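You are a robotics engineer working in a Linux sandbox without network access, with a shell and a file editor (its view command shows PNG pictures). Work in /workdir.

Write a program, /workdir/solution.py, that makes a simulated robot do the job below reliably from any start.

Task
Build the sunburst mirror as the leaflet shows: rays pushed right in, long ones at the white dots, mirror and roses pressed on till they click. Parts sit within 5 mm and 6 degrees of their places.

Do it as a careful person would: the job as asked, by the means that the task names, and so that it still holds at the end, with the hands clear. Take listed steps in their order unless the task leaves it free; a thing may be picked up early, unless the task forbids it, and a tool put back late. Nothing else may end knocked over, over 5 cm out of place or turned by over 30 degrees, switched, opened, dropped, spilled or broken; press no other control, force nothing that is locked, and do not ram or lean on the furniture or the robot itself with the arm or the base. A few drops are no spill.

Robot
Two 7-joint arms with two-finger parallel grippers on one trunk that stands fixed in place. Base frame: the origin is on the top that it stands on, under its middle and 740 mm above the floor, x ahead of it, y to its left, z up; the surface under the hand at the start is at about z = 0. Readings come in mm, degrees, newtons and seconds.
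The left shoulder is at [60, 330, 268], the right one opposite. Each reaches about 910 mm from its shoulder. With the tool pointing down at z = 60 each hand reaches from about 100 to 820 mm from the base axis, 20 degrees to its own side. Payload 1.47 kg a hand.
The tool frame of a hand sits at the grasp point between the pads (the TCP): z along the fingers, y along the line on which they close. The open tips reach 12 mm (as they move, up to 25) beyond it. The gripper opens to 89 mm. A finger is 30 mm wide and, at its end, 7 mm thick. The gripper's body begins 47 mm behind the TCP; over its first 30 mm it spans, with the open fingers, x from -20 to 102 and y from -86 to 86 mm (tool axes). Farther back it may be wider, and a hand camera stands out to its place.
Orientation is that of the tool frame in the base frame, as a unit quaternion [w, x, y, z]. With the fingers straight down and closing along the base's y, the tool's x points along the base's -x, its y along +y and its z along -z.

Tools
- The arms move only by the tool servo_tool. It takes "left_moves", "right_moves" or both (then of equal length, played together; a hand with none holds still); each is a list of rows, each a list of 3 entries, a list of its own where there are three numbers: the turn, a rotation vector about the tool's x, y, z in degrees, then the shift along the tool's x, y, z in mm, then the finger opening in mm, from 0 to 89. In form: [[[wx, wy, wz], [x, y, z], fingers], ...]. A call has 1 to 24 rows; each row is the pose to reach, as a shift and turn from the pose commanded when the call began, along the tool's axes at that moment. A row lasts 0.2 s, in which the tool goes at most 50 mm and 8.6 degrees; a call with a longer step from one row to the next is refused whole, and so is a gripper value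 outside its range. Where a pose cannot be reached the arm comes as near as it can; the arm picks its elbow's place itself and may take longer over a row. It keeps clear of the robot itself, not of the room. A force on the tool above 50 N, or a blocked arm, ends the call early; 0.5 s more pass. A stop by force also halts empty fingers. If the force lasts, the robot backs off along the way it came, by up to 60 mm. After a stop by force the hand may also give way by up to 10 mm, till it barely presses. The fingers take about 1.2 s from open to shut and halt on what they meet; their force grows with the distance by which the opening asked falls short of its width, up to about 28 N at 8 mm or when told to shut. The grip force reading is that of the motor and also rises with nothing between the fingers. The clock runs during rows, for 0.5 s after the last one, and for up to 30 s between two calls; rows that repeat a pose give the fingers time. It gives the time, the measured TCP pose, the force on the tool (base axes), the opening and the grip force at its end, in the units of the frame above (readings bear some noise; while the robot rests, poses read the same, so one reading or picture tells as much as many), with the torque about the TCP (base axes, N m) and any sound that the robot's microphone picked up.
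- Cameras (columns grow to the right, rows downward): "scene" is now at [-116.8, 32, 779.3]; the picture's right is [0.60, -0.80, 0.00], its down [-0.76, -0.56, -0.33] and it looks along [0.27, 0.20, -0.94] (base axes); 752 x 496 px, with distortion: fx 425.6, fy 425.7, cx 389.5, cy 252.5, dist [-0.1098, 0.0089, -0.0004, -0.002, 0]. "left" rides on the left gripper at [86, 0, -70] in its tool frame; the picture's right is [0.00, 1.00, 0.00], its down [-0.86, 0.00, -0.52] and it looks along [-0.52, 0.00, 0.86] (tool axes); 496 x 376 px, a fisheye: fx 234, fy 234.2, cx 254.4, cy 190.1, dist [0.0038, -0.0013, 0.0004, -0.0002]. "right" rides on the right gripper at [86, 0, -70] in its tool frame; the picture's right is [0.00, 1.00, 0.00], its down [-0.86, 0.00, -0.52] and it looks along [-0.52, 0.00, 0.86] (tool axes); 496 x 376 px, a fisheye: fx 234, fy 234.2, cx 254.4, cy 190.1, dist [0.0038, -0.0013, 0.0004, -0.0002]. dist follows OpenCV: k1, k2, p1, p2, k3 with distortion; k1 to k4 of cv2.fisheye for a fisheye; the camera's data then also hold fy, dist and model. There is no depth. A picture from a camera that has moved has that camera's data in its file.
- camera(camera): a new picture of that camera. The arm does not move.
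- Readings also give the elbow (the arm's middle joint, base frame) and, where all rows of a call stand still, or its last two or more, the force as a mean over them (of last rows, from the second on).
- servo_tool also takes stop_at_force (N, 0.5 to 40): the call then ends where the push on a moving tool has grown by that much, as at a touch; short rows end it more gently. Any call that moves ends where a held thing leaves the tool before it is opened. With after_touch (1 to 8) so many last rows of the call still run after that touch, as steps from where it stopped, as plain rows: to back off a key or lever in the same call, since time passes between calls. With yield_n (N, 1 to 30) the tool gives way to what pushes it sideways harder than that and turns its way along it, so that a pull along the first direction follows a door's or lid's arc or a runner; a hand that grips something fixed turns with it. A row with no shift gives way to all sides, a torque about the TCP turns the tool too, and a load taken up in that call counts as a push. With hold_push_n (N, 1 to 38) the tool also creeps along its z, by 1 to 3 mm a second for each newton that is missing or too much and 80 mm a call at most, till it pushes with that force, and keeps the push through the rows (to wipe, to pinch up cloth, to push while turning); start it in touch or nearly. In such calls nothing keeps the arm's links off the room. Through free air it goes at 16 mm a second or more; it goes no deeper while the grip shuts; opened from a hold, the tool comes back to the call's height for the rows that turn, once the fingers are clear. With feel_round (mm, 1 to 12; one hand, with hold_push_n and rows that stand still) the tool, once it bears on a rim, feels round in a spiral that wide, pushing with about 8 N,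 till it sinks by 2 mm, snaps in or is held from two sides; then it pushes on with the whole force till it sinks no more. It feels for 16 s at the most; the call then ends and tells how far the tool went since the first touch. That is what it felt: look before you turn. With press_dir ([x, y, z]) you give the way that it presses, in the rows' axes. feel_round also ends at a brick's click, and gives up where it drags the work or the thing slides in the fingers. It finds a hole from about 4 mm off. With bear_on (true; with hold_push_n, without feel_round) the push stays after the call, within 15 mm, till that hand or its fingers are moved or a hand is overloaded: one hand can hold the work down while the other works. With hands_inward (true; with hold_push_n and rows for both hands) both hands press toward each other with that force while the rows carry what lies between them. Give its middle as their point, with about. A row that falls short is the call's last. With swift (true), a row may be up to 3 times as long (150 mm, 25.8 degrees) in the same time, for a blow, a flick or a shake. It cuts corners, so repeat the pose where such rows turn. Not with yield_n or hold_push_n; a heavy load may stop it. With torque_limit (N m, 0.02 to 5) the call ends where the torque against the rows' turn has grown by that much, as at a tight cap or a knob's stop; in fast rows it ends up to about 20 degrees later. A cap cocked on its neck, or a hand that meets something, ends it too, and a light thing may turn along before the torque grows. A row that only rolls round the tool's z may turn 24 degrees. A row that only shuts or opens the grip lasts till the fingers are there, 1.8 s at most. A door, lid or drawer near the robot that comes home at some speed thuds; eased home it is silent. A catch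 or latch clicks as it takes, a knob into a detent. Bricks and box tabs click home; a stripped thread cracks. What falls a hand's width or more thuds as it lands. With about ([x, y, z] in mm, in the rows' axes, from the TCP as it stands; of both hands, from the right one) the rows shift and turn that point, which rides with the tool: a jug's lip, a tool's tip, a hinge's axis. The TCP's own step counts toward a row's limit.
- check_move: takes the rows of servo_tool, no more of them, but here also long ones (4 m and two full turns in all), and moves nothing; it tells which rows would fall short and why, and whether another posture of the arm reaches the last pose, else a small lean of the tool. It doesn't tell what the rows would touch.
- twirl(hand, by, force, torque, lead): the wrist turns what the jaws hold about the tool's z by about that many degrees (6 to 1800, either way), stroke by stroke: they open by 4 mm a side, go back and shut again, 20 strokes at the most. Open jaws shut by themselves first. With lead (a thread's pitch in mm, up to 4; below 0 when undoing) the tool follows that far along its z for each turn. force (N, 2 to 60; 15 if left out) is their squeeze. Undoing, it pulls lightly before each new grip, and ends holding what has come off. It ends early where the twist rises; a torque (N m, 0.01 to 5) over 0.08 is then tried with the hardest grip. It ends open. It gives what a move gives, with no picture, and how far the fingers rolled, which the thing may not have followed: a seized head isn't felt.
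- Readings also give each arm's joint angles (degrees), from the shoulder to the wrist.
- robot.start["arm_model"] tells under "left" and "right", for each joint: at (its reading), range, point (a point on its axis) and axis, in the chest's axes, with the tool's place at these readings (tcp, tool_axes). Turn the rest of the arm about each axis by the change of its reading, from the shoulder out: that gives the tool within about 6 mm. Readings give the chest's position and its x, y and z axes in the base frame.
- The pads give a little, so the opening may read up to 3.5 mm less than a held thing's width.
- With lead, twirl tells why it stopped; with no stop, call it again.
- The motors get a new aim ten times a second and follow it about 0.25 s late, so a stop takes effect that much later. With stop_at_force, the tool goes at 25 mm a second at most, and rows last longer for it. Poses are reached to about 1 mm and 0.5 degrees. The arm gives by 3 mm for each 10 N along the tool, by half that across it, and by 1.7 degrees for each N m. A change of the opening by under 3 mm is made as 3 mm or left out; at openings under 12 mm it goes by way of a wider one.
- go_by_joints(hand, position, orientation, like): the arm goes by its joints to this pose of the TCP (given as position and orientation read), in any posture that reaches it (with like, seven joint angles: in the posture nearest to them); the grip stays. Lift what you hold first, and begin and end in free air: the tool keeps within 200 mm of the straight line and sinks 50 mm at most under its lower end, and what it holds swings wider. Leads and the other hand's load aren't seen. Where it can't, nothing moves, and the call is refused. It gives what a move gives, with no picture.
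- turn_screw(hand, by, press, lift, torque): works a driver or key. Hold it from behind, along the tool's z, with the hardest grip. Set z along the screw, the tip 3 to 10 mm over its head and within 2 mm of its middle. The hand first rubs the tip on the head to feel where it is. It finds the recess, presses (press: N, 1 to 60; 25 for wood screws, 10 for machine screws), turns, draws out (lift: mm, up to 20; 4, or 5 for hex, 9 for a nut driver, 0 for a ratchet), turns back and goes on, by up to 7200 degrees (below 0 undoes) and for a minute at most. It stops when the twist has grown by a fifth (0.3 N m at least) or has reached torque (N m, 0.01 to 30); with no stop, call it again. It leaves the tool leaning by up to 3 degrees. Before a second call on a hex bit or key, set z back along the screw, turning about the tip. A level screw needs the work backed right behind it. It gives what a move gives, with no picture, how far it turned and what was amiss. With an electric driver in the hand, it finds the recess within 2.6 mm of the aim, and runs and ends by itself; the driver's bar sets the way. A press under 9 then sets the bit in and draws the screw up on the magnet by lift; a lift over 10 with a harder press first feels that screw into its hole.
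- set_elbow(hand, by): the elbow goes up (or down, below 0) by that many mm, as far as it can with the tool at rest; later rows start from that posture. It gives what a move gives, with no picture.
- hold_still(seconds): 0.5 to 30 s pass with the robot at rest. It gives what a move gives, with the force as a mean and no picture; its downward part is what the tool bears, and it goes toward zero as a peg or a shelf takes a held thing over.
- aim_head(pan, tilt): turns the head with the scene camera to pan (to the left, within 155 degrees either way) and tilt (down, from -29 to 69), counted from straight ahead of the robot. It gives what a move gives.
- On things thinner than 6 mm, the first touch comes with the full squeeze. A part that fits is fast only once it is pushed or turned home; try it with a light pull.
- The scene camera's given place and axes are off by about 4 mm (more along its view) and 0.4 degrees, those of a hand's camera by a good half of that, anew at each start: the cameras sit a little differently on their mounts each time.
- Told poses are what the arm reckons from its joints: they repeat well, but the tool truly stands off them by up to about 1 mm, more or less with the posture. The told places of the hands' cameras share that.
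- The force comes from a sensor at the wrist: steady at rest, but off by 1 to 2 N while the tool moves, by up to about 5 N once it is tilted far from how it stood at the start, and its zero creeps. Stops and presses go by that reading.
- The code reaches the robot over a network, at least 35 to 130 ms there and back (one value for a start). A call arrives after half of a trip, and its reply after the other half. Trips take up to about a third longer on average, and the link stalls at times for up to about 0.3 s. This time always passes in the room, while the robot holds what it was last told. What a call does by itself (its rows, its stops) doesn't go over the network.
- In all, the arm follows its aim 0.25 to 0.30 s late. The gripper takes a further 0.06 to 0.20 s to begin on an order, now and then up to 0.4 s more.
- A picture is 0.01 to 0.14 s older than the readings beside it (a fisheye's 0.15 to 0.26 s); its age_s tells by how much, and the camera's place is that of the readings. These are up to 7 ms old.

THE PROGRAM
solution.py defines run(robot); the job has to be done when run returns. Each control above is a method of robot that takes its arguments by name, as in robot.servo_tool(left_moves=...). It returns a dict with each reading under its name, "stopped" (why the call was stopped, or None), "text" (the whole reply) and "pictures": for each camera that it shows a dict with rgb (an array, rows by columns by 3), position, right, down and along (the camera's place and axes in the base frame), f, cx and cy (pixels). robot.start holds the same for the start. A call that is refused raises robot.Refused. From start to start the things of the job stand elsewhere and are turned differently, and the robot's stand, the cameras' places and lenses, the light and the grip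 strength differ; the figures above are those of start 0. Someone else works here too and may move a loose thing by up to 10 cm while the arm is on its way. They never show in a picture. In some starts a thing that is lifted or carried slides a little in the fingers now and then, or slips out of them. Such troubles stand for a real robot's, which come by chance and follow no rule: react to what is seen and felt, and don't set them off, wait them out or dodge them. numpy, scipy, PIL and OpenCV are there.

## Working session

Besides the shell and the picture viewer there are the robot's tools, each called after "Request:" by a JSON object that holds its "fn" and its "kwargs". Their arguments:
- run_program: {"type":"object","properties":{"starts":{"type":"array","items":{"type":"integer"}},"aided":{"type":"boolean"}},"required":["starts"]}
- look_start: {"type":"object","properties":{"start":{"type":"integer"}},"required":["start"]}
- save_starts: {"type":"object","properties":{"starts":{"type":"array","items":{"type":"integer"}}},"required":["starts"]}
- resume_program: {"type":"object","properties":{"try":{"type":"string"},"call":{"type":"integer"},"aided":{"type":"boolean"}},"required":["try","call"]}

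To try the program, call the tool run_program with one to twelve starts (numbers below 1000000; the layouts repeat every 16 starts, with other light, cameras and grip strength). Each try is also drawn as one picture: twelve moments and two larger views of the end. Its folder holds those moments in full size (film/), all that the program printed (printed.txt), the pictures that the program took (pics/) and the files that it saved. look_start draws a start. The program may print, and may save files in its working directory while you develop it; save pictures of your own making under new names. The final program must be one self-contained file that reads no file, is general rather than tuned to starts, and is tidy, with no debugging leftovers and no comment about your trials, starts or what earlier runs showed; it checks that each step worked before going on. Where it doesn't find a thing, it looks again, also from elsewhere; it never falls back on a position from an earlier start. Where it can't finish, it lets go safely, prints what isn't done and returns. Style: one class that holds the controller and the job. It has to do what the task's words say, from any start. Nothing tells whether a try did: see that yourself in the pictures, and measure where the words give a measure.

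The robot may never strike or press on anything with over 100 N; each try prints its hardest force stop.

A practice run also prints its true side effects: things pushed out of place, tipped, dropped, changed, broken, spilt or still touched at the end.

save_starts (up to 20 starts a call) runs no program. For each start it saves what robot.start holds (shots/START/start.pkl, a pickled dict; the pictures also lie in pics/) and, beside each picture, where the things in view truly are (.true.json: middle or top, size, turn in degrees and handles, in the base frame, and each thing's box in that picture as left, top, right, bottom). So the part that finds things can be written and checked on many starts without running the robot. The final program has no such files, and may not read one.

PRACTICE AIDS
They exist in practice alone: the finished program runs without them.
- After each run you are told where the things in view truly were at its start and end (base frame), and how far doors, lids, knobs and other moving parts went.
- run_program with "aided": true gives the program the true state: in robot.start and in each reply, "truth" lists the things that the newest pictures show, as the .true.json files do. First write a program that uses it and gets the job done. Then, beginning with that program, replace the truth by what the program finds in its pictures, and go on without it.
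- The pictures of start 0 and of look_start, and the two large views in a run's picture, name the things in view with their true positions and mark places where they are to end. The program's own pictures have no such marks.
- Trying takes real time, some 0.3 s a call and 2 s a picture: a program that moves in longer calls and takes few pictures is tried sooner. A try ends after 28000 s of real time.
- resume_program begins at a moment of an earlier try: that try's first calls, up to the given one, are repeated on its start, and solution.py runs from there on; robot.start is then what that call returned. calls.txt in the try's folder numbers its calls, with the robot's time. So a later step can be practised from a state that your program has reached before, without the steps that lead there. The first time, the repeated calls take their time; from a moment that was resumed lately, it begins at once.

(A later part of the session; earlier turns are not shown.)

```bash
cd /workdir && sed -n 520,900p src/30_class.py
```

```text
                for i in np.flatnonzero(rays.min(0) > least)]

    def likely_sites(self):
        """Sites well apart from each other, the most promising first."""
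        grid, given = self.scene.table.grid[::2, ::2], []
        rough = [site for yaw in range(0, 60, 4) for site in self.guess_sites(grid, yaw, -4)]
        for guess in sorted(rough, key=lambda site: site.guess):
            if all(hub_shift(guess, other) >= 20 + 4 * len(given) for other in given):
                fine = [site for yaw in guess.yaw + np.arange(-2, 2.1, 1.0)
                        for site in self.guess_sites(level_grid(guess.at, 6, 2.0), yaw, 3)]
                given.append(min(fine, key=lambda site: site.guess, default=guess))
                yield given[-1]

    def choose_site(self):
        """The place and turn for the hub, with the steps in which the rays go in there; or None."""
        tried = []
        for site in self.likely_sites():
            site.cost = self.plan_steps(site) if site.spare > 3 else np.inf
            tried.append(site)
            if sum(site.cost < np.inf for site in tried) == 6 or len(tried) == 40:
                break
        pegs = [Record(kind="mirror", angle=0)] + [Record(kind="rose", angle=angle) for angle in range(0, 360, 60)]
        for site in sorted(tried, key=lambda site: site.cost):
            if site.cost < np.inf and all(self.plan_grasps(self.seated(peg, site), [], hub=site) for peg in pegs):
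                return site
        return None

    def plan_steps(self, site):
        """Gives a site its steps and returns their cost. Rays for which the hub must be slid go first of their kind."""
        rays, lanes = (room[:, 0] for room in self.star_room(site.at[None], site.yaw))
        steps = [lanes[i] >= min(ROOMY, site.spare) and self.plan_step(i, site, lanes[i]) for i in range(12)]
        order = sorted(range(12), key=lambda i: (i >= 6, bool(steps[i]), min(lanes[i], ROOMY)))
        cost = 400 * np.exp(-site.spare / 8)
        for count, i in enumerate(order):
            if steps[i]:
                steps[i].spare = min([lanes[i], *rays[order[:count]]])
            else:
                steps[i] = self.open_lane(site, i, order[:count])
                if not steps[i]:
                    return np.inf
                cost += DETOUR + hub_shift(steps[i].hub, site)
        site.steps = [steps[i] for i in order]
        return cost + sum(step.cost for step in steps)

    def plan_step(self, index, hub, spare):
        """The step of fitting a ray with the hub at this pose; None unless there is reach to spare."""
        place = self.places[index]
        costs = [plan.cost + 2 * abs(plan.style.pitch) + self.relay_cost(plan.hand, place.kind)
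                 for plan in self.plan_grasps(self.seated(place, hub), self.fixed_slabs(), hub=hub).values()
                 if plan.spare > 4]
        return costs and Record(place=place, hub=hub, spare=spare, cost=min(costs) + 70 * np.exp(-spare / 8))

    def open_lane(self, site, index, present):
        """The step of fitting a ray after the hub, with those others in it, is slid to make room; or None."""
        grid, turns = level_grid(site.at, 42, 3.0), np.arange(-14, 14.1, 2.0)
        rays, lanes = np.stack([self.star_room(grid, site.yaw + turned) for turned in turns], 2)
        star = rays[present].min(0, initial=99)
        cells, middle = np.indices(star.shape), np.reshape(star.shape, (3, 1, 1, 1)) // 2
        for share in (0.75, 0.5, 0.25):
            star = np.minimum(star, ndimage.map_coordinates(star, middle + share * (cells - middle), order=1) + 2)
        spare = np.minimum(star, lanes[index])
        cost = 200 * np.exp(-spare / 6) + norm(grid - site.at) + 2.5 * np.abs(turns)[:, None, None]
        cost[spare < 2.5] = np.inf
        for _ in range(10):
            best = np.unravel_index(cost.argmin(), cost.shape)
            hub = Record(kind="hub", at=grid[best[1:]], yaw=site.yaw + turns[best[0]])
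            step = cost[best] < np.inf and self.plan_step(index, hub, spare[best])
            if step:
                return step
            cost[norm(grid - hub.at) + 2.5 * np.abs(turns - turns[best[0]])[:, None, None] < 10] = np.inf
        return None

    def needed_shift(self, place):
        """Where the hub has to be brought before this place is filled; None if it stands well as it is."""
        step = next((step for step in self.site.steps if step.place is place), None)
        hub, spare = (step.hub, step.spare) if step else (self.site, self.site.spare)
        rays, lanes = self.star_room(self.hub.at[None], self.hub.yaw)
        room = min(lanes[i] if other is place else rays[i] if other.filled else np.inf
                   for i, other in enumerate(self.places[:12]))
        allowed = self.slack if room > min(0.6 * spare, ROOMY) else 3
        return hub if hub_shift(self.hub, hub) > allowed else None

    def relay_cost(self, hand, kind):
        """What it adds that the other hand has to pass this one the parts of a kind."""
        far = [norm((middle_of(part) - SHOULDER[hand])[:2]) > 690 for part in self.loose if part.kind == kind]
        return 14 * np.mean(far) if far else 0

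    def settle_site(self):
        """Chooses the site. If the best one is cramped, a rack is moved first where that helps."""
        self.measure_racks()
        site = self.choose_site()
        cramped = not site or site.spare < 2 * ROOMY or any(step.hub is not site for step in site.steps)
        move = cramped and self.rack_tries and self.plan_rack_move(site.cost - DETOUR if site else np.inf)
        if move:
            self.move_rack(move)
        elif site:
            self.site = site
        else:
            raise RuntimeError("there is no room to build")

    def note_rack_move(self, move):
        for ray in [ray for ray in self.loose if ray.kind == move.kind and self.is_racked(ray)]:
            ray.at, ray.axis = move.carry(ray.at), turn(2, move.turned) @ ray.axis
        self.scene.racks[move.kind] = [(move.carry(start), move.carry(end), *size)
                                       for start, end, *size in self.scene.racks[move.kind]]
        self.snap_to_racks()

    def after(self, move):
        """A copy of the builder for planning, with a rack moved; None if that rack would come near anything."""
        future = copy(self)
        future.scene, future.loose = copy(self.scene), deepcopy(self.loose)
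        future.scene.racks = dict(self.scene.racks)
        future.note_rack_move(move)
        rays = [ray for ray in future.loose if ray.kind == move.kind and future.is_racked(ray)]
        rack = sum(map(outline, rays), future.scene.racks[move.kind])
        points = np.array([np.linspace(at_height(start, 0), at_height(end, 0), 12) for start, end, *_ in rack])
        others = [slab for slab in future.slabs() if not any(np.array_equal(slab[0], own[0]) for own in rack)]
        clear = future.free_room(others)(points).min() > 30 and table_inset(self.scene.table, points).min() > 15
        return future if clear else None

    def plan_rack_move(self, most):
        """The move of a rack that gives the best site, with a plan for it; None unless that site costs less than most."""
        options = []
        for (kind, rails), way, turned in product(self.scene.racks.items(), range(0, 360, 45), (-1, 0, 1)):
            move = rack_move(kind, rails, way, turned * RACK_TURN)
            future = self.after(move)
            site = future and next(future.likely_sites(), None)
            if site:
                options.append((site.guess, move, future))
        for _, move, future in sorted(options, key=lambda option: option[0])[:6]:
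            move.plan = self.plan_rail_grip(move)
            if move.plan and all(future.plan_grasps(part, future.slabs(without=part), plain=False)
                                 for part in future.loose if part.kind == move.kind):
                site = future.choose_site()
                if site and site.cost < most:
                    return move
        return None

    def plan_rail_grip(self, move):
        """The best plan for making a rack's move with the end of one of its rails in the fingers, or None."""
        plans, slabs = [], [slab for part in (self.hub, *self.loose) for slab in outline(part)]
        for hand, rail, end, spin in product(HANDS, self.scene.racks[move.kind][:2], (0, 1), (0, 180)):
            outward = yaw_of(rail[end] - rail[1 - end])
            grip = at_height(rail[end], FINGER_TIP + RACK_Z / 2) + 10 * heading(outward)
            axes = tool_down(outward + spin)
            if finger_gap(slabs, grip, axes, RAIL_WIDTH + 18) > 2.5:
                plans.append(self.plan_reach(hand, [move.carry(grip), grip, grip + 76 * UP], axes,
                                             arm_balls(hand, RAIL_WIDTH + 18), turned=move.turned))
        return min(filter(None, plans), key=lambda plan: plan.cost, default=None)

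    # ------------------------------------------------------------ taking and putting down

    def reach_down(self, hand, position, axes):
        """Lowers the open fingers to a grasp, feeling for anything in their way."""
        self.move(hand, position + 12 * UP - 20 * axes[:, 2], axes=axes, pace=15)
        if self.move(hand, position + 12 * UP, position + 2 * UP, pace=5, stop_at_force=6):
            raise RuntimeError("the fingers met something on their way down")
        self.move(hand, position, axes=axes)

    def grasp(self, part, plan):
        """Looks at a loose part from just above and grips it. Gives False if the plan has gone stale."""
        hand, shape = plan.hand, KIT[part.kind]
        self.set_fingers(hand, max(shape.opening, 44))
        self.travel(hand, plan.joints)
        if self.see_part(self.look(hand), part) > 9 or not grasp_pose(part, plan.style):
            return False
        position, axes = grasp_pose(part, plan.style)
        self.opening[hand] = shape.opening
        self.reach_down(hand, position, axes)
        self.set_fingers(hand, shape.closing)
        if not self.grips(hand) or abs(self.width(hand) - shape.width) > 2.5 + 0.06 * shape.width:
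            raise RuntimeError(f"the fingers missed a part ({part.kind})")
        position, axes = self.position(hand), self.axes(hand)
        balls = part_balls(part)
        balls[:, :3] = (balls[:, :3] - position) @ axes
        self.held = Record(hand=hand, part=part, style=plan.style, balls=balls, axes=axes,
                           at=(part.at - position) @ axes * (1, 0, 1))
        self.loose = [other for other in self.loose if other is not part]
        return True

    def take(self, part, plan):
        """Grips a loose part and lifts it. Gives False if the plan has gone stale."""
        if self.grasp(part, plan):
            lifted = self.position(plan.hand) + 12 * UP
            self.move(plan.hand, lifted, lifted - 62 * self.held.axes[:, 2], pace=16)
            if has_fallen(part):
                righted = self.held.axes @ turn(1, plan.style.righting)
                self.held.at += ROUND["rose"].waist * (self.held.axes[2] - righted[2])
                self.held.axes, part.axis = righted, UP
        return bool(self.held)

    def let_go(self, hand):
        """Opens the fingers just clear of what they hold and lifts them away."""
        self.held = None
        self.set_fingers(hand, min(max(self.width(hand), 8) + 10, 89))
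        self.rise(hand)

    def rise(self, hand):
        position = self.position(hand) - 12 * self.axes(hand)[:, 2]
        self.move(hand, position, at_height(position, max(position[2], SAFE_Z + 50)), pace=18)

    def plan_laying(self, laid, turned):
        """A plan to lay the held part down like this, turned so far about the vertical since it was taken."""
        held = self.held
        axes = turn(2, turned) @ held.axes
        if laid.kind in RAYS:
            axes = grasp_pose(laid, Record(spin=held.style.spin, pitch=0, roll=0, slide=0))[1]
            axes = axes @ turn(0, held.style.roll) @ turn(1, held.style.pitch)
        position, opening = laid.at - axes @ held.at, KIT[laid.kind].width + 10
        fingers = finger_balls(opening - 10)
        position = position + max(0.5, 1.5 - (position[2] + fingers[:, :3] @ axes[2] - fingers[:, 3]).min()) * UP
        return self.plan_reach(held.hand, [position, position + 76 * UP], axes, arm_balls(held.hand, opening, held.balls),
                               wrist_side(self.joints(held.hand)))

    def lay(self, laid, plan):
        part = self.held.part
        self.travel(plan.hand, plan.joints)
        self.move(plan.hand, plan.path[0] + 30 * UP, axes=plan.axes)
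        if not self.move(plan.hand, plan.path[0] + 2 * UP, pace=5, stop_at_force=5):
            self.move(plan.hand, plan.path[0], axes=plan.axes)
        vars(part).update(vars(laid))
        if part is not self.hub:
            self.loose.append(part)
        self.let_go(plan.hand)

    def laying_poses(self, part, slabs, cost_at):
        """Poses for a part on free spots off the star's ground, each with its turn and cost, the cheapest first."""
        room = self.free_room(slabs + ([] if part is self.hub else self.working_ground()))
        spots = self.scene.table.grid[::4, ::4].reshape(-1, 3)
        spots = spots[(room(spots) > 28) & (table_inset(self.scene.table, spots) > 50)]
        turns = self.random.uniform(-180, 180, len(spots))
        balls = part_balls(part)
        points = spots[:, None] + (balls[:, :3] - middle_of(part)) @ turn(2, turns).transpose(0, 2, 1)
        spare = (np.minimum(room(points), table_inset(self.scene.table, points) - 10) - balls[:, 3]).min(1)
        cost = 60 * np.exp(-spare / 15) + cost_at(spots)
        for i in [i for i in np.argsort(cost) if spare[i] > 12][:80]:
            if part.kind in RAYS:
                ray = RAYS[part.kind]
                axis = heading(yaw_of(part.axis) + turns[i]) + (ray.head_radius - ROD_RADIUS) / ray.head_at * UP
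                tip = at_height(spots[i] - axis * ray.length / 2, ROD_RADIUS)
                yield Record(kind=part.kind, at=tip, axis=axis / norm(axis)), turns[i], cost[i]
            else:
                yield Record(kind=part.kind, at=spots[i], yaw=part.yaw + turns[i], axis=UP), turns[i], cost[i]

    def lay_aside(self, goals=None):
        """Lays the held part where it can be taken to suit one of the goals, or else anywhere close by."""
        part, giver = self.held.part, self.held.hand
        taker = cheapest(goals).hand if goals else min(HANDS, key=lambda hand: self.awkwardness(hand, self.site.at))
        slabs = self.slabs(without=part)
        for hand, aims, per_mm in ((taker, goals, 0.01), (giver, None, 0.2)):
            def cost_at(spots):
                return (self.awkwardness(giver, spots) + self.awkwardness(hand, spots)
                        + 0.01 * norm(spots - self.site.at) + per_mm * norm(spots - self.position(giver)))

            options = []
            for laid, turned, cost in self.laying_poses(part, slabs, cost_at):
                plan = self.plan_laying(laid, turned)
                retake = plan and cheapest(self.plan_grasps(laid, slabs, [hand]), aims)
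                if retake and not wrist_side(retake.joints):
                    options.append((cost + plan.cost + retake.cost, laid, plan))
                if len(options) == 6:
                    break
            if options:
                return self.lay(*min(options, key=lambda option: option[0])[1:])
        raise RuntimeError(f"there is no spot to lay a part ({part.kind}) down")

    def pass_on(self, part, goals=None):
        """Takes a part in whatever way it can be had and lays it where it can be taken well."""
        for _ in range(4):
            plan = cheapest(self.plan_grasps(part, self.slabs(without=part), plain=False))
            if not plan:
                break
            if self.take(part, plan):
                return self.lay_aside(goals)
        raise RuntimeError(f"a part ({part.kind}) is out of reach")

    def fetch(self, parts, goals):
        """Gets one of these parts into a hand in a way that suits one of the goal plans, which it returns."""
        def direct(part):
            return cheapest(self.plan_grasps(part, self.slabs(without=part), {hand for hand, _ in goals}), goals)

        def indirect_cost(part):
            plan = cheapest(self.plan_grasps(part, self.slabs(without=part), plain=False))
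            return plan.cost + DETOUR + cheapest(goals).cost if plan else np.inf

        part = min(parts, key=lambda part: getattr(direct(part), "cost", None) or indirect_cost(part))
        passed = False
        for _ in range(6):
            plan = direct(part)
            if not plan or not passed and plan.cost > indirect_cost(part):
                self.pass_on(part, goals)
                passed = True
            elif self.take(part, plan):
                goal = plan.goal
                reach = self.plan_reach(goal.hand, goal.path, goal.axes, goal.balls, wrist_side(self.joints(goal.hand)))
                if reach:
                    return Record(**vars(reach), style=goal.style)
                self.lay_aside(goals)
        raise RuntimeError(f"a part ({part.kind}) could not be taken")

    def move_rack(self, move):
        """Grips a rack by the end of a rail and drags it slowly, with its rays in it."""
        plan, hand = move.plan, move.plan.hand
        self.rack_tries -= 1
        self.set_fingers(hand, RAIL_WIDTH + 18)
        self.travel(hand, plan.joints)
        self.reach_down(hand, plan.path[1], plan.axes)
        self.set_fingers(hand, 0)
        if abs(self.width(hand) - RAIL_WIDTH) > 4:
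            raise RuntimeError("the fingers missed a rack")
        self.rack_tries = 0
        self.move(hand, *np.linspace(plan.path[1], plan.path[0], 23)[1:], axes=turn(2, move.turned) @ plan.axes)
        self.note_rack_move(move)
        self.let_go(hand)

    def carry_hub(self, goal):
        """Carries the bare hub to a pose. Any of its dots may come to point along that pose's yaw."""
        self.fetch([self.hub], self.plan_grasps(goal, self.fixed_slabs()))
        poses = [Record(kind="hub", at=goal.at, yaw=yaw) for yaw in goal.yaw + np.arange(0, 360, 60)]
        plans = [self.plan_laying(laid, laid.yaw - self.hub.yaw) for laid in poses]
        if not any(plans):
            raise RuntimeError("the hub's site is out of reach")
        self.lay(poses[0], min(filter(None, plans), key=lambda plan: plan.cost))

    def slide_hub(self, goal):
        """Lifts the hub by its peg till its rays hang free, and shifts it so slowly that they stay in."""
        plan = cheapest(self.plan_grasps(self.hub, self.fixed_slabs()))
        if not plan:
            raise RuntimeError("the hub is out of reach")
        if not self.grasp(self.hub, plan):
            return
        hand, turned = plan.hand, turn(2, wrap(goal.yaw - self.hub.yaw, 60))
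        lifted = self.aim[hand] + DROOP * UP
        self.move(hand, lifted, pace=2)
        track = np.linspace(lifted, lifted + goal.at - self.hub.at, 21)[1:]
        self.move(hand, *track, axes=turned @ self.axes(hand))
        self.move(hand, self.aim[hand] - DROOP * UP, pace=2)
        self.hub.at, self.hub.yaw = goal.at, self.hub.yaw + yaw_of(turned[:, 0])
        self.let_go(hand)

    def set_hub(self, goal):
        if self.fitted() or hub_shift(self.hub, goal) < 30:
            self.slide_hub(goal)
        else:
            self.carry_hub(goal)
        self.check([place for place in self.places if place.filled or place.kind == "mirror"])

    # ------------------------------------------------------------ fitting

    def held_point(self):
        """Where the readings put the tip of the held ray, or the foot of another held part."""
        return self.position(self.held.hand) + self.axes(self.held.hand) @ self.held.at

    def touch_down(self, expected, free):
        """Lowers the held ray till its tip touches, and tells how far above the expected point that is."""
        hand = self.held.hand
        aim = self.aim[hand] + expected - self.held_point()
        for height in np.arange(2.5, -5, -0.9):
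            push = (self.feel(hand, aim + height * UP) - free)[2]
            if push > 0.6:
                return (self.held_point() - expected)[2] + GRIP_GIVE * push
        return -np.inf

    def line_up(self, mouth, seat, free):
        """Brings the held ray's tip exactly to this point, with its head off the table."""
        hand = self.held.hand
        for _ in range(4):
            miss, axes = mouth - self.held_point(), self.axes(hand)
            if (self.force(hand) - free)[2] > 1:
                raised = Rotation.from_rotvec(1.5 * np.cross(seat.axis, UP), degrees=True).as_matrix() @ axes
                self.move(hand, self.aim[hand] + (axes - raised) @ self.held.at, axes=raised, rest=3)
            elif norm(np.cross(miss, seat.axis)) > 0.8:
                self.feel(hand, self.aim[hand] + 0.8 * miss)
            else:
                break

    def insert_ray(self, place, hand, axes):
        """Feels for the hub's top with the held ray's tip, which gives the hole's height, and pushes the ray in."""
        seat, tip = self.seated(place), axes @ self.held.at
        on_top = at_height(seat.at + (HOLE_DEPTH - 7) * seat.axis, HUB_TOP + ROD_RADIUS)
        self.move(hand, on_top - tip + 55 * UP, on_top - tip + 10 * UP, axes=axes, pace=16, rest=4)
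```

```bash
cd /workdir && sed -n 900,1194p src/30_class.py
```

```text
        self.move(hand, on_top - tip + 55 * UP, on_top - tip + 10 * UP, axes=axes, pace=16, rest=4)
        free = self.force(hand)
        error = self.touch_down(on_top, free)
        if abs(error) > 3.5:
            return False
        mouth, raised = seat.at + LANE * seat.axis + error * UP, self.aim[hand] + 5 * UP
        over_mouth = at_height(mouth - tip, raised[2])
        self.move(hand, raised, raised, over_mouth, over_mouth, over_mouth, mouth - tip, pace=6, rest=3)
        self.line_up(mouth, seat, free)
        place.filled, place.gap, self.held = True, LANE, None
        if self.width(hand) > FLATS:
            self.advance(place, hand, HOLE_DEPTH - FUNNEL_DEPTH / 2)
            self.square_up(hand, seat)
        self.slide_in(place, hand, free)
        return True

    def advance(self, place, hand, gap):
        """Slides the gripped ray along its hole till it stands out by this much."""
        self.move(hand, self.aim[hand] + (gap - place.gap) * self.seated(place).axis, pace=1.5, rest=3)
        place.gap = gap

    def square_up(self, hand, seat):
        """Rolls a gripped ray that has its tip in the hub, a little at a time, till its flats face the fingers."""
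        position, axes = self.aim[hand], self.axes(hand)
        for _ in range(3):
            if self.width(hand) < FLATS:
                break
            for opening, roll in ((18, -8), (0, 8), (18, 0)):
                rolled = Rotation.from_rotvec(roll * seat.axis, degrees=True).as_matrix()
                self.set_fingers(hand, opening)
                self.move(hand, seat.at + rolled @ (position - seat.at), axes=rolled @ axes)
            self.set_fingers(hand, 0)

    def slide_in(self, place, hand, free):
        """Slides a gripped ray to the bottom of its hole. It bears down a little, or the hub would slide along."""
        depth = HOLE_DEPTH - place.gap
        if depth < FUNNEL_DEPTH:
            if depth > 0:
                self.feel(hand, self.aim[hand] + FUNNEL_SLOPE * (FUNNEL_DEPTH - depth) * UP)
            self.advance(place, hand, HOLE_DEPTH - FUNNEL_DEPTH)
        for _ in range(5):
            load = (self.force(hand) - free)[2]
            if 0.4 < load < 2.8:
                break
            self.feel(hand, self.aim[hand] + np.clip(0.45 * (load - 1.4), -1, 1) * UP)
        self.advance(place, hand, -OVERSHOOT)
        self.let_go(hand)
        self.check([place])

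    def push_in(self, place):
        """Grips a ray that sits askew or not right in and slides it home; one that is barely in is drawn out."""
        ray = self.seated(place)
        ray.way_in = place.gap if place.gap < HOLE_DEPTH - 5 else LANE
        slabs = [slab for slab in self.slabs(without=self.hub) if slab_distance(outline(ray), slab[1]) > 0]
        plan = cheapest(self.plan_grasps(ray, slabs, hub=self.hub))
        if not plan:
            raise self.out_of_reach(place)
        self.set_fingers(plan.hand, RAYS[place.kind].opening)
        self.travel(plan.hand, plan.joints)
        if self.see_hub(self.look(plan.hand)) > 12:
            raise RuntimeError("the hub has moved")
        ray = self.seated(place)
        position, axes = grasp_pose(ray, plan.style)
        self.reach_down(plan.hand, position + place.gap * ray.axis, axes)
        free = self.feel(plan.hand, self.aim[plan.hand])
        self.set_fingers(plan.hand, 0)
        if place.gap < HOLE_DEPTH - 5:
            self.square_up(plan.hand, ray)
            self.slide_in(place, plan.hand, free)
        else:
            self.advance(place, plan.hand, LANE + 2)
            self.let_go(plan.hand)
            place.filled, ray.at = False, ray.at + place.gap * ray.axis
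            self.loose.append(ray)

    def out_of_reach(self, place):
        """The trouble to raise when a place can't be reached. From then on the hub is kept closer to its site."""
        self.slack = 4.0
        return RuntimeError(f"the place for a part ({place.kind}) is out of reach")

    def press(self, hand, home, hardest):
        """Presses down till a click, and eases off. Tells how far above the height home the tool came to rest.

        Only the last few mm take the hardest force. The tool gives way sideways, so that the hub stays put.
        """
        free, lag = self.force(hand), self.aim[hand] - self.position(hand)
        force, self.clicked = np.zeros(3), False
        for _ in range(45):
            short = self.position(hand)[2] - home
            if self.clicked or short < -5 or force[2] > (hardest if short < 5 else 6):
                break
            force = self.feel(hand, self.aim[hand] + at_height(ARM_GIVE * force * (force[2] > 1.5), -2.0)) - free
        self.feel(hand, self.position(hand) + lag)
        return short

    def press_on(self, place, hand, axes):
        """Sets the held mirror or rose on its peg and presses it down."""
        home = self.seated(place).at - axes @ self.held.at
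        self.move(hand, home + 55 * UP, home + 15 * UP, axes=axes, pace=14)
        self.feel(hand, self.aim[hand] + self.seated(place).at + 12 * UP - self.held_point())
        short = self.press(hand, home[2], 30)
        place.home, place.filled = self.clicked, self.clicked or short < 5
        if place.filled:
            self.let_go(hand)
            self.check([place])
        return place.filled

    def fit(self, place):
        """Fetches a part for this place of the hub and fits it, or lays it down if it sits badly in the fingers."""
        parts = [part for part in self.loose if part.kind == place.kind]
        if not parts:
            raise RuntimeError(f"a part ({place.kind}) was not found")
        goals = self.plan_grasps(self.seated(place), self.slabs(without=self.hub), hub=self.hub)
        if not goals:
            raise self.out_of_reach(place)
        goal = self.fetch(parts, goals)
        self.travel(goal.hand, goal.joints)
        view = self.look(goal.hand)
        if self.see_hub(view) > 12:
            raise RuntimeError("the hub has moved")
        axes = grasp_pose(self.seated(place), goal.style)[1]
        if not (self.sits_well(view) and (self.insert_ray if place.kind in RAYS else self.press_on)(place, goal.hand, axes)):
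            self.rise(goal.hand)
            self.lay_aside(goals)

    def sits_well(self, view):
        """Notes how far the held part has slid in the fingers, and tells whether it can be fitted so."""
        held, axes = self.held, self.axes(self.held.hand)
        if held.part.kind in ROUND:
            seen = (measure_socket if held.part.kind == "rose" else measure_mirror)(view, self.held_point())
            slid = 0 if seen is None else (seen - self.held_point()) @ axes[:, 0]
            held.at[0] += 0.7 * slid
            return abs(slid) < 5
        along = held.part.axis @ held.axes * (1, 0, 1)
        ray = Record(kind=held.part.kind, at=self.position(held.hand) + axes @ held.at, axis=axes @ along)
        slid = head_shift(view, ray) if held.style.spin else tip_shift(view, ray)
        if slid is not None:
            held.at += slid * along
        return slid is not None and abs(slid) < 12

    def press_home(self, place):
        """Presses from above on a mirror or rose that sits on its peg but hasn't clicked."""
        part, shape = self.seated(place), ROUND[place.kind]
        plan = cheapest(self.plan_grasps(part, []))
        if not plan:
            raise self.out_of_reach(place)
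        hand, top = plan.hand, part.at + (shape.height + FINGER_TIP) * UP
        self.set_fingers(hand, shape.pressing)
        self.travel(hand, plan.joints)
        self.move(hand, top + 12 * UP, axes=plan.axes, pace=14, rest=4)
        place.home = self.press(hand, top[2], shape.hardest) < 1 or self.clicked
        self.rise(hand)
        self.check([place])

    def check(self, places):
        """Inspects these places, and makes sure that no part has left the hub."""
        count = len(self.fitted())
        self.inspect(places)
        if len(self.fitted()) != count:
            raise RuntimeError("the hub doesn't hold what it should")

    def inspect(self, places):
        """Looks from above at these places, and at all filled ones if the hub has moved: what sits there, and how?

        What is seen in passing counts only if it is as expected; otherwise that place gets a look of its own.
        """
        places, seen = list(places), []
        while places:
            first = places[0]
            yaw, out = self.hub.yaw + first.angle, {"long": 70, "short": 50}.get(first.kind, 0)
            view = self.view_from_above(self.hub.at + out * heading(yaw), 300, tuple(self.mounts) or HANDS, yaw,
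                                        (-0.3 if first.kind == "long" else -0.2, 0, 0.96))
            if not view:
                raise RuntimeError("the hub can't be looked at")
            if self.see_hub(view) > 4:
                places += [place for place in self.places if place.filled]
            roses = [place for place in self.places if place.kind == "rose"]
            if not any(place.filled for place in roses):
                for place, angle in zip(roses, peg_angles(view, self.hub)):
                    place.angle = angle
            for place in self.places:
                seat = self.seated(place)
                far_end = seat.at + RAYS[place.kind].length * seat.axis if place.kind in RAYS else seat.at
                if place is first or place not in seen and in_clear_view(view, far_end):
                    filled, home, gap = self.judge(place, view)
                    if place is first or (filled, home) == (place.filled, place.home):
                        place.filled, place.home, place.gap = filled, home, gap
                        seen.append(place)
                    else:
                        places.append(place)
            places = [place for place in places if place not in seen]

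    def judge(self, place, view):
        """Whether a place is filled, whether its part is home, and its gap. A mirror or rose must have clicked."""
        fit = place.kind in self.stages_begun and measure_fit(view, self.seated(place))
        if not fit:
            return False, False, 0.0
        if place.kind in ROUND:
            return True, place.home, 0.0
        return True, np.hypot(max(fit[0], 0), fit[1]) < (WORST_FIT if place.home else GOOD_FIT), fit[0]

    # ------------------------------------------------------------ the job

    def free_hands(self):
        """Brings both hands up, with whatever they hold laid down."""
        for hand in HANDS:
            if self.held and self.held.hand == hand:
                self.rise(hand)
                try:
                    self.lay_aside()
                except RuntimeError:
                    if self.held:
                        self.move(hand, at_height(self.position(hand), FINGER_TIP), pace=5, stop_at_force=5)
                    self.let_go(hand)
            elif self.position(hand)[2] < SAFE_Z + 25:
                self.let_go(hand)

    def strays(self):
        """The loose parts that lie in the way of the work."""
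        ground = self.working_ground()
        return [part for part, balls in zip(self.loose, map(part_balls, self.loose))
                if (slab_distance(ground, balls[:, :3]) - balls[:, 3]).min() < 5]

    def work(self):
        """Does the next step of the job. Gives False when none is left."""
        stage = self.stage()
        near = [hand for hand in self.uncalibrated if norm((self.hub.at - SHOULDER[hand])[:2]) < 620]
        begun = [place for place in self.places if place.kind == stage and place.filled and not place.home]
        if near:
            self.calibrate(near[0])
        elif not self.site:
            self.settle_site()
        elif begun:
            (self.push_in if stage in RAYS else self.press_home)(max(begun, key=lambda place: place.gap))
        elif stage not in self.stages_begun:
            self.check([place for place in self.places if place.filled])
            self.stages_begun.append(self.stage())
        elif stage in STAGES:
            order = [step.place for step in self.site.steps] + self.places
            self.work_toward(next(place for place in order if place.kind == stage and not place.filled))
        else:
            return False
        return True

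    def work_toward(self, place):
        """Clears the ground, sets the hub or fills the place, whichever is due. The mirror covers the hub's handle."""
        if not self.fitted():
            self.hub.yaw = self.site.yaw + wrap(self.hub.yaw - self.site.yaw, 60)
        if any(part.kind in ROUND for part in self.fitted()):
            self.fit(place)
        elif self.strays():
            self.pass_on(self.strays()[0])
        elif self.needed_shift(place):
            self.set_hub(self.needed_shift(place))
        else:
            self.fit(place)

    def stage(self):
        return next((place.kind for place in self.places if not place.home), "done")

    def build(self):
        """Works till the job is done or stops getting on; after any trouble the table is surveyed anew."""
        troubled, troubles, most_home, patience = True, 0, 0, PATIENCE
        for _ in range(MOST_STEPS):
            try:
                if troubled:
                    self.free_hands()
                    self.explore()
                    troubled = False
                if not self.work():
                    break
            except (RuntimeError, self.robot.Refused) as trouble:
                print(f"Looking again: {trouble}.")
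                self.shunned += [self.last_goal] if self.last_goal else []
                troubled, troubles = True, troubles + 1
            home = sum(place.home for place in self.places)
            most_home, patience = max(home, most_home), PATIENCE if home > most_home else patience - 1
            if not patience or troubles > MOST_TROUBLES:
                break
        self.finish()

    def finish(self):
        """Lets go, takes the hands away and says what is left undone."""
        try:
            self.free_hands()
            for hand in sorted(HANDS, key=lambda hand: self.position(hand)[2]):
                self.travel(hand, PARKED)
        except (RuntimeError, self.robot.Refused) as trouble:
            print(f"The arms are not parked: {trouble}.")
        undone = [f"{place.kind} at {place.angle} degrees" for place in self.places if not place.home]
        print(f"Not fitted: {', '.join(undone)}." if undone else "The sunburst mirror is built.")


def run(robot):
    SunburstBuilder(robot).build()
```

```bash
cd /workdir && sed -n 1,290p src/20_vision.py
```

```text
# ---------------------------------------------------------------- pictures

def ramp(values, none, full):
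    return np.clip((values - none) / (full - none), 0, 1)


def blur(image, sigma):
    return cv2.GaussianBlur(image.astype(np.float32), (0, 0), sigma)


def read_picture(picture):
    """A picture's camera, and maps from 0 to 1 of the kit's colours, judged against the table's."""
    left, _, right = np.linalg.svd(np.array([picture["right"], picture["down"], picture["along"]]).T)
    levels = np.log(blur(picture["rgb"], 0.7) + 8)
    light, red, blue = levels[..., 1], levels[..., 0] - levels[..., 1], levels[..., 2] - levels[..., 1]
    cloth = (red + blue > 0.2) & (np.abs(red - blue) < 0.2) & (light > 4)
    if cloth.sum() > 2000:
        red, blue = red - np.median(red[cloth]) + 0.14, blue - np.median(blue[cloth]) + 0.16
        light = light - np.median(light[cloth])
    else:
        light = light - 4.8
    neutral = ramp(red + blue, 0.2, 0.12) * ramp(blue, -0.3, -0.2)
    return Record(
        eye=np.array(picture["position"], float), axes=left @ right, fisheye=picture["model"] == "fisheye",
        focal=np.array([picture["f"], picture["fy"]]), middle=np.array([picture["cx"], picture["cy"]]),
        dist=np.array(picture["dist"], float), rgb=picture["rgb"], light=light,
        lit=(ndimage.minimum_filter(light, 5) > -2.1).astype(np.float32),
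        table=ramp(red + blue, 0.13, 0.21) * ramp(red, 0.32, 0.26) * ramp(light, -1.5, -1.2),
        yellow=-blue, blush=red * ramp(blue, -0.1, -0.04), gold=ramp(blue, -0.25, -0.5) * ramp(red, 0.02, 0.1),
        pink=ramp(red, 0.5, 0.66) * ramp(blue, -0.05, 0.05) * ramp(light + red, -0.25, -0.05),
        rose=ramp(red, 0.22, 0.32) * ramp(red, 0.72, 0.62) * ramp(blue, -0.16, -0.06) * ramp(light, 0.2, 0),
        petal=ramp(red - blue, 0.1, 0.2) * ramp(red, 0.72, 0.62) * ramp(blue, -0.16, -0.06),
        green=ramp(red, 0.04, -0.08) * ramp(blue, -0.08, -0.2),
        dark=neutral * ramp(light, 0.15, -0.1), white=neutral * ramp(light, 0.05, 0.35))


def project(view, points):
    """Pixels of points; far off the picture for those that the lens doesn't see."""
    x, y, z = np.moveaxis((points - view.eye) @ view.axes, -1, 0)
    k, off_axis = view.dist, np.hypot(x, y) + 1e-9
    angle = np.arctan2(off_axis, z)
    if view.fisheye:
        scale = angle * np.polyval([*k[3::-1], 1], angle ** 2) / off_axis
        u, v = x * scale, y * scale
    else:
        x, y = x / np.maximum(z, 1), y / np.maximum(z, 1)
        r2 = x * x + y * y
        scale = 1 + r2 * (k[0] + r2 * (k[1] + r2 * k[4]))
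        u = x * scale + 2 * k[2] * x * y + k[3] * (r2 + 2 * x * x)
        v = y * scale + 2 * k[3] * x * y + k[2] * (r2 + 2 * y * y)
    pixels = np.stack([u, v], -1) * view.focal + view.middle
    return np.where((angle < (1.05 if view.fisheye else 0.9))[..., None], pixels, -999.0)


def sample(view, image, points):
    """An image's values where it shows these points, zero where it doesn't."""
    pixels = project(view, points)
    return ndimage.map_coordinates(image, [pixels[..., 1], pixels[..., 0]], order=1, output=np.float32)


def along_sight(view, point, z):
    """The point at height z that the camera sees in line with the given one."""
    return view.eye + (point - view.eye) * (z - view.eye[2]) / (point[2] - view.eye[2])


def level_grid(centre, half, step):
    """Points at the centre's height that cover a rectangle round it."""
    x, y = (np.arange(-(h // step), h // step + 1) * step for h in np.broadcast_to(half, 2))
    return centre + np.stack(np.meshgrid(x, y, [0.0], indexing="ij"), -1)[:, :, 0]


def peaks(score, grid, least, size, most=40):
    """The places of a score map's local maxima, the best first."""
    rows, columns = np.nonzero((score == ndimage.maximum_filter(score, size)) & (score > least))
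    return [grid[rows[i], columns[i]] for i in np.argsort(-score[rows, columns])[:most]]


def ring_mean(image, step, inner, outer):
    distance = norm(level_grid(np.zeros(3), outer, step))
    kernel = ((distance >= inner) & (distance <= outer)).astype(np.float32)
    return cv2.filter2D(image, -1, kernel / kernel.sum(), borderType=cv2.BORDER_CONSTANT)


def find_table(views):
    """The table's rectangle, with a map of where any camera saw its bare top. Near views set its edges."""
    grid = level_grid(np.array([100.0, 0, 0]), (800, 1300), 4.0)
    votes = np.array([sample(view, ndimage.grey_opening(view.table, 5), grid) for view in views])
    weights = np.array([sample(view, view.lit, grid) / norm(grid - view.eye) ** 4 for view in views])
    bare = votes.max(0) > 0.5
    labels, _ = ndimage.label(ndimage.binary_opening(bare, iterations=4))
    top = (labels == np.bincount(labels[labels > 0]).argmax()) & ((weights * (votes - 0.4)).sum(0) > 0)
    top = grid[ndimage.binary_opening(top, iterations=3)]
    yaw = wrap(cv2.minAreaRect(top[:, :2].astype(np.float32))[2], 90)
    low, high = np.percentile(top @ turn(2, yaw), [0.15, 99.85], axis=0)
    return Record(centre=turn(2, yaw) @ (low + high) / 2, half=(high - low)[:2] / 2, yaw=yaw,
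                  grid=grid, bare=bare.astype(np.float32))


def bare_at(table, points):
    cells = (points - table.grid[0, 0])[..., :2] / 4.0
    return ndimage.map_coordinates(table.bare, np.moveaxis(cells, -1, 0), order=1)


def find_leaflet(table):
    """The middle of the leaflet's front foot and the way to its back, from the table it covers."""
    half = LEAFLET.width / 2
    edge = [((0, side, 0), (1, 0, 0)) for side in np.linspace(25 - half, half - 25, 20)]
    edge += [((far, end * half, 0), (0, -end, 0)) for far in np.linspace(25, 125, 6) for end in (1, -1)]
    places, inward = np.array(edge).transpose(1, 0, 2)

    def best_fit(feet, yaws, gaps):
        gaps, fits = np.concatenate([gaps, np.negative(gaps)]), []
        for yaw in yaws:
            probes = (places + gaps[:, None, None] * inward) @ turn(2, yaw).T
            score = -2 * (bare_at(table, feet[:, None, None] + probes).mean(2) * np.sign(gaps)).mean(1)
            fits.append(Record(score=score.max(), foot=feet[score.argmax()], yaw=yaw))
        return max(fits, key=lambda fit: fit.score)

    covered = ring_mean((1 - table.bare) * (table_inset(table, table.grid) > 0), 4.0, 0, 90)
    middle = np.median(table.grid[covered > 0.95 * covered.max()], 0)
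    back = turn(2, table.yaw)[:, table.half.argmin()]
    back = back * np.sign(back @ (middle - table.centre))
    rough = best_fit(level_grid(middle - back * LEAFLET.depth / 2, 140, 10.0).reshape(-1, 3),
                     yaw_of(back) + np.arange(-40, 41, 4), [8, 16, 24])
    leaflet = best_fit(level_grid(rough.foot, 24, 2.0).reshape(-1, 3), rough.yaw + np.arange(-4, 4.1, 0.5), [2, 6])
    return Record(foot=leaflet.foot - 5 * heading(leaflet.yaw), yaw=leaflet.yaw, to_wall=back)


def find_vase(views, near):
    """The foot of a glass vase near this point, from the dark ring of its mouth; or None."""
    grid, ways = level_grid(at_height(near, VASE.height), 90, 1.5).reshape(-1, 3), heading(np.arange(0, 360, 22.5))
    score = np.zeros(len(grid))
    for view in views:
        inner, rim, outer = (sample(view, view.light, grid[:, None] + (VASE.mouth + off) * ways) for off in (-6, 0, 6))
        score = np.maximum(score, np.percentile(np.minimum(inner, outer) - rim, 25, axis=1))
    return at_height(grid[score.argmax()], 0) if score.max() > 0.06 else None


def find_tall_things(views, table, leaflet, slabs):
    """Middles and radii of other things on the table. Glass shows as table that is nowhere plain."""
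    grid = table.grid[::2, ::2]
    standing = (table_inset(table, grid) > 50) & (leaflet_distance(leaflet, grid) > 110)
    standing &= slab_distance(slabs, grid) > 110
    for view in views:
        rough = blur(np.abs(blur(view.light, 0.8) - blur(view.light, 2.5)), 2)
        if (view.table > 0.5).sum() > 2000:
            plain = (view.table > 0.5) & (rough < 1.5 * np.median(rough[view.table > 0.5]) + 0.001)
            plain = ndimage.binary_erosion(plain, iterations=4).astype(np.float32)
            for z in (0, 20, 45, 70):
                standing &= sample(view, plain, grid + z * UP) < 0.5
    labels, count = ndimage.label(ndimage.binary_opening(standing))
    things = []
    for blob in (grid[labels == label] for label in range(1, count + 1)):
        if len(blob) >= 12:
            vase, radius = find_vase(views, blob.mean(0)), np.clip(8 * np.sqrt(len(blob) / np.pi) + 30, 70, 105)
            things.append((blob.mean(0), radius) if vase is None else (vase, VASE.radius))
    return things


def open_grid(view, scene, z):
    """Points over the table at height z, and which of them the view shows clear of the leaflet."""
    grid = level_grid(at_height(scene.table.centre, z), np.abs(turn(2, scene.table.yaw)[:2, :2]) @ scene.table.half + 60, 2.0)
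    coarse = grid[::4, ::4]
    seen = (sample(view, view.lit, coarse) > 0.9) & (norm(coarse - view.eye) < 2.8 * view.focal[0])
    seen &= norm(coarse - view.eye) < 1.9 * (view.eye[2] - z)
    for height in np.arange(z, min(LEAFLET.height, view.eye[2]), 16):
        share = (height - z) / (view.eye[2] - z)
        seen &= leaflet_distance(scene.leaflet, coarse + share * (view.eye - coarse)) > 8
    return grid, seen.repeat(4, 0).repeat(4, 1)[:grid.shape[0], :grid.shape[1]]


def sighting(view, kind, at, score, **more):
    """A part as one view shows it; nearer views tell its place better."""
    return Record(kind=kind, at=at, score=score * (1 if view.fisheye else 0.4), weight=score / norm(at - view.eye) ** 2, **more)


def spot_rays(view, scene, kind):
    """Rays, each as its tip and the way to its head: a head's colour with a gold rod of the right length."""
    ray = RAYS[kind]
    grid, seen = open_grid(view, scene, 15.0)
    colour = getattr(view, ray.colour)
    gold, ways = blur(view.gold, 0.6), heading(np.arange(0, 360, 1.5))[:, None]
    across = np.cross(ways, UP)
    rod = ways * np.linspace(ray.head_at - ray.rod + 6, ray.head_at - 10, 24)[:, None]
    beyond = ways * np.array([-28, -24, -20, -16, *(ray.head_at + np.array([14, 18, 22, 26]))])[:, None]
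    heads = sample(view, colour, grid)
    found = []
    for head in peaks((ring_mean(heads, 2.0, 0, 7) - 0.7 * ring_mean(heads, 2.0, 14, 18)) * seen, grid, 0.25, 7):
        along = sample(view, gold, head + rod)
        beside = np.mean([sample(view, gold, head + rod + side * across) for side in (11, -11)], (0, 2))
        ends = sample(view, gold, head + beyond).reshape(-1, 2, 4).mean(2).max(1)
        fit = along.reshape(-1, 3, 8).mean(2).min(1) - beside - ends - sample(view, view.gold, head[None])
        if kind == "short":
            fit -= sample(view, view.pink, head + beyond).max(1)
        best = fit.argmax()
        if fit[best] > 0.35:
            near = np.clip(fit - 0.8 * fit[best], 0, None) * (ways[:, 0] @ ways[best, 0] > 0.98)
            way = heading(yaw_of(near @ ways[:, 0]))
            found.append(sighting(view, kind, head + ray.head_at * way, fit[best], axis=-way))
    return found


def spot_roses(view, scene):
    """Roses: dark petals if they stand, a green socket beside bright petals if they have fallen over."""
    grid, seen = open_grid(view, scene, 19.0)
    dark, bright, green, buds = (sample(view, image, grid) for image in (view.rose, view.petal, view.green, view.pink))
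    standing = ring_mean(dark, 2.0, 0, 16) - ring_mean(dark, 2.0, 24, 30)
    fallen = ring_mean(bright + green, 2.0, 0, 16) - ring_mean(bright + green, 2.0, 24, 30)
    score = np.maximum(standing, np.minimum(fallen, 6 * ring_mean(green, 2.0, 0, 22))) - 3 * ring_mean(buds, 2.0, 0, 16)
    score *= seen & (table_inset(scene.table, grid) > 0)
    return [sighting(view, "rose", at_height(at, 0), 1.0, yaw=0.0, axis=UP) for at in peaks(score, grid, 0.4, 15)]


def spot_mirror(view, scene):
    """The mirror: a disc that hides the table, with gold on its rim and none inside."""
    grid, seen = open_grid(view, scene, 5.0)
    gold, table = sample(view, view.gold, grid), sample(view, view.table, grid)
    score = ring_mean(table, 2.0, 34, 40) - 2 * ring_mean(table, 2.0, 0, 29)
    score -= 3 * ring_mean(gold + sample(view, view.rose, grid), 2.0, 0, 18)
    score *= seen & (ring_mean(gold, 2.0, 23, 31) > 0.03) & (table_inset(scene.table, grid) > 0)
    return [sighting(view, "mirror", at_height(at, 0), 1.0, yaw=0.0) for at in peaks(score, grid, 0.55, 21)]


def spot_hub(view, scene):
    """The hub: a dark disc with six bright dots. Its yaw is that of a dot."""
    grid, seen = open_grid(view, scene, DOT_Z)
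    light = sample(view, view.light, grid)
    dark = sample(view, view.dark * view.lit, grid)
    dots = np.clip(blur(light, 1) - ndimage.grey_opening(blur(light, 1), 7), 0, 0.5) * 2
    dots = ndimage.maximum_filter(dots * (1 - ring_mean(sample(view, view.gold, grid), 2.0, 0, 5)), 2)
    likely = seen & (ring_mean(dark, 2.0, 34, 64) > 0.4) & (table_inset(scene.table, grid) > 0)
    cells = np.argwhere(likely & (ring_mean(sample(view, view.table, grid), 2.0, 34, 62) < 0.1))
    if not len(cells):
        return []
    yaws = np.arange(0, 360, 2.0)
    ring = cells[:, None] + 31 + np.rint(heading(yaws)[:, :2] * DOT_RING / 2).astype(int)
    round_ring = np.pad(dots, 31)[ring[..., 0], ring[..., 1]].reshape(-1, 6, 30)
    between_roses = round_ring.reshape(-1, 3, 2, 30).min(1).max(1)
    score = np.maximum(np.sort(round_ring, 1)[:, 1:4].mean(1), 0.65 * between_roses) - round_ring.mean((1, 2))[:, None]
    cell, turned = np.unravel_index(score.argmax(), score.shape)
    if score[cell, turned] < 0.3:
        return []
    best = cells[(score[:, turned] > 0.9 * score.max()) & (norm(cells - cells[cell]) < 6)]
    return [sighting(view, "hub", at_height(grid[tuple(best.T)].mean(0), 0), score.max(), yaw=yaws[turned])]


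def spot(view, scene, kind):
    if kind in RAYS:
        return spot_rays(view, scene, kind)
    return {"hub": spot_hub, "mirror": spot_mirror, "rose": spot_roses}[kind](view, scene)


def merge_sightings(sightings):
    """One record for each part, the best attested first."""
    parts = []
    for seen in sorted(sightings, key=lambda seen: -seen.weight):
        same = [part for part in parts if norm((middle_of(part) - middle_of(seen))[:2]) < 22]
        if same:
            same[0].score += seen.score
        else:
            parts.append(Record(**vars(seen)))
    return sorted(parts, key=lambda part: -part.score)


def find_dots(view, hub):
    """The white dots of a roughly known hub that no rose hides: their angles on it, and where they are seen."""
    angles, places = [], []
    for angle in range(0, 360, 60):
        grid = level_grid(hub.at + DOT_RING * heading(hub.yaw + angle) + DOT_Z * UP, 12, 0.4)
        if sample(view, view.rose, grid[15:-15, 15:-15]).mean() > 0.2:
            continue
        light = np.exp(2.2 * sample(view, view.light, grid))
        contrast = ring_mean(light, 0.4, 0, 3.2) / (ring_mean(light, 0.4, 4.8, 6) + 1e-3)
        dot = grid.reshape(-1, 3)[(contrast * (norm(grid - grid.mean((0, 1))) < 5.5)).argmax()]
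        for _ in range(3):
            distance = norm(grid - dot)
            bright, dim = np.median(light[distance < 2.5]), np.median(light[(distance > 5.5) & (distance < 7)])
            weight = ramp((light - dim) / max(bright - dim, 1e-3), 0.25, 0.55) * (distance < 5.6)
            dot = np.tensordot(weight + 1e-9, grid, 2) / (weight + 1e-9).sum()
        spread = np.linalg.eigvalsh(np.cov((grid - dot).reshape(-1, 3)[:, :2].T, aweights=weight.ravel() + 1e-9))
        if bright > 1.8 * dim and 1.8 < spread[0] and spread[1] < min(8, 2.2 * spread[0]):
            angles.append(angle)
            places.append(dot)
    return np.array(angles, float), np.reshape(places, (-1, 3))


def fit_dots(view, hub, yaw_near):
    """The exact place of a roughly known hub, or None. Its yaw is that of the dot nearest to the yaw given."""
```

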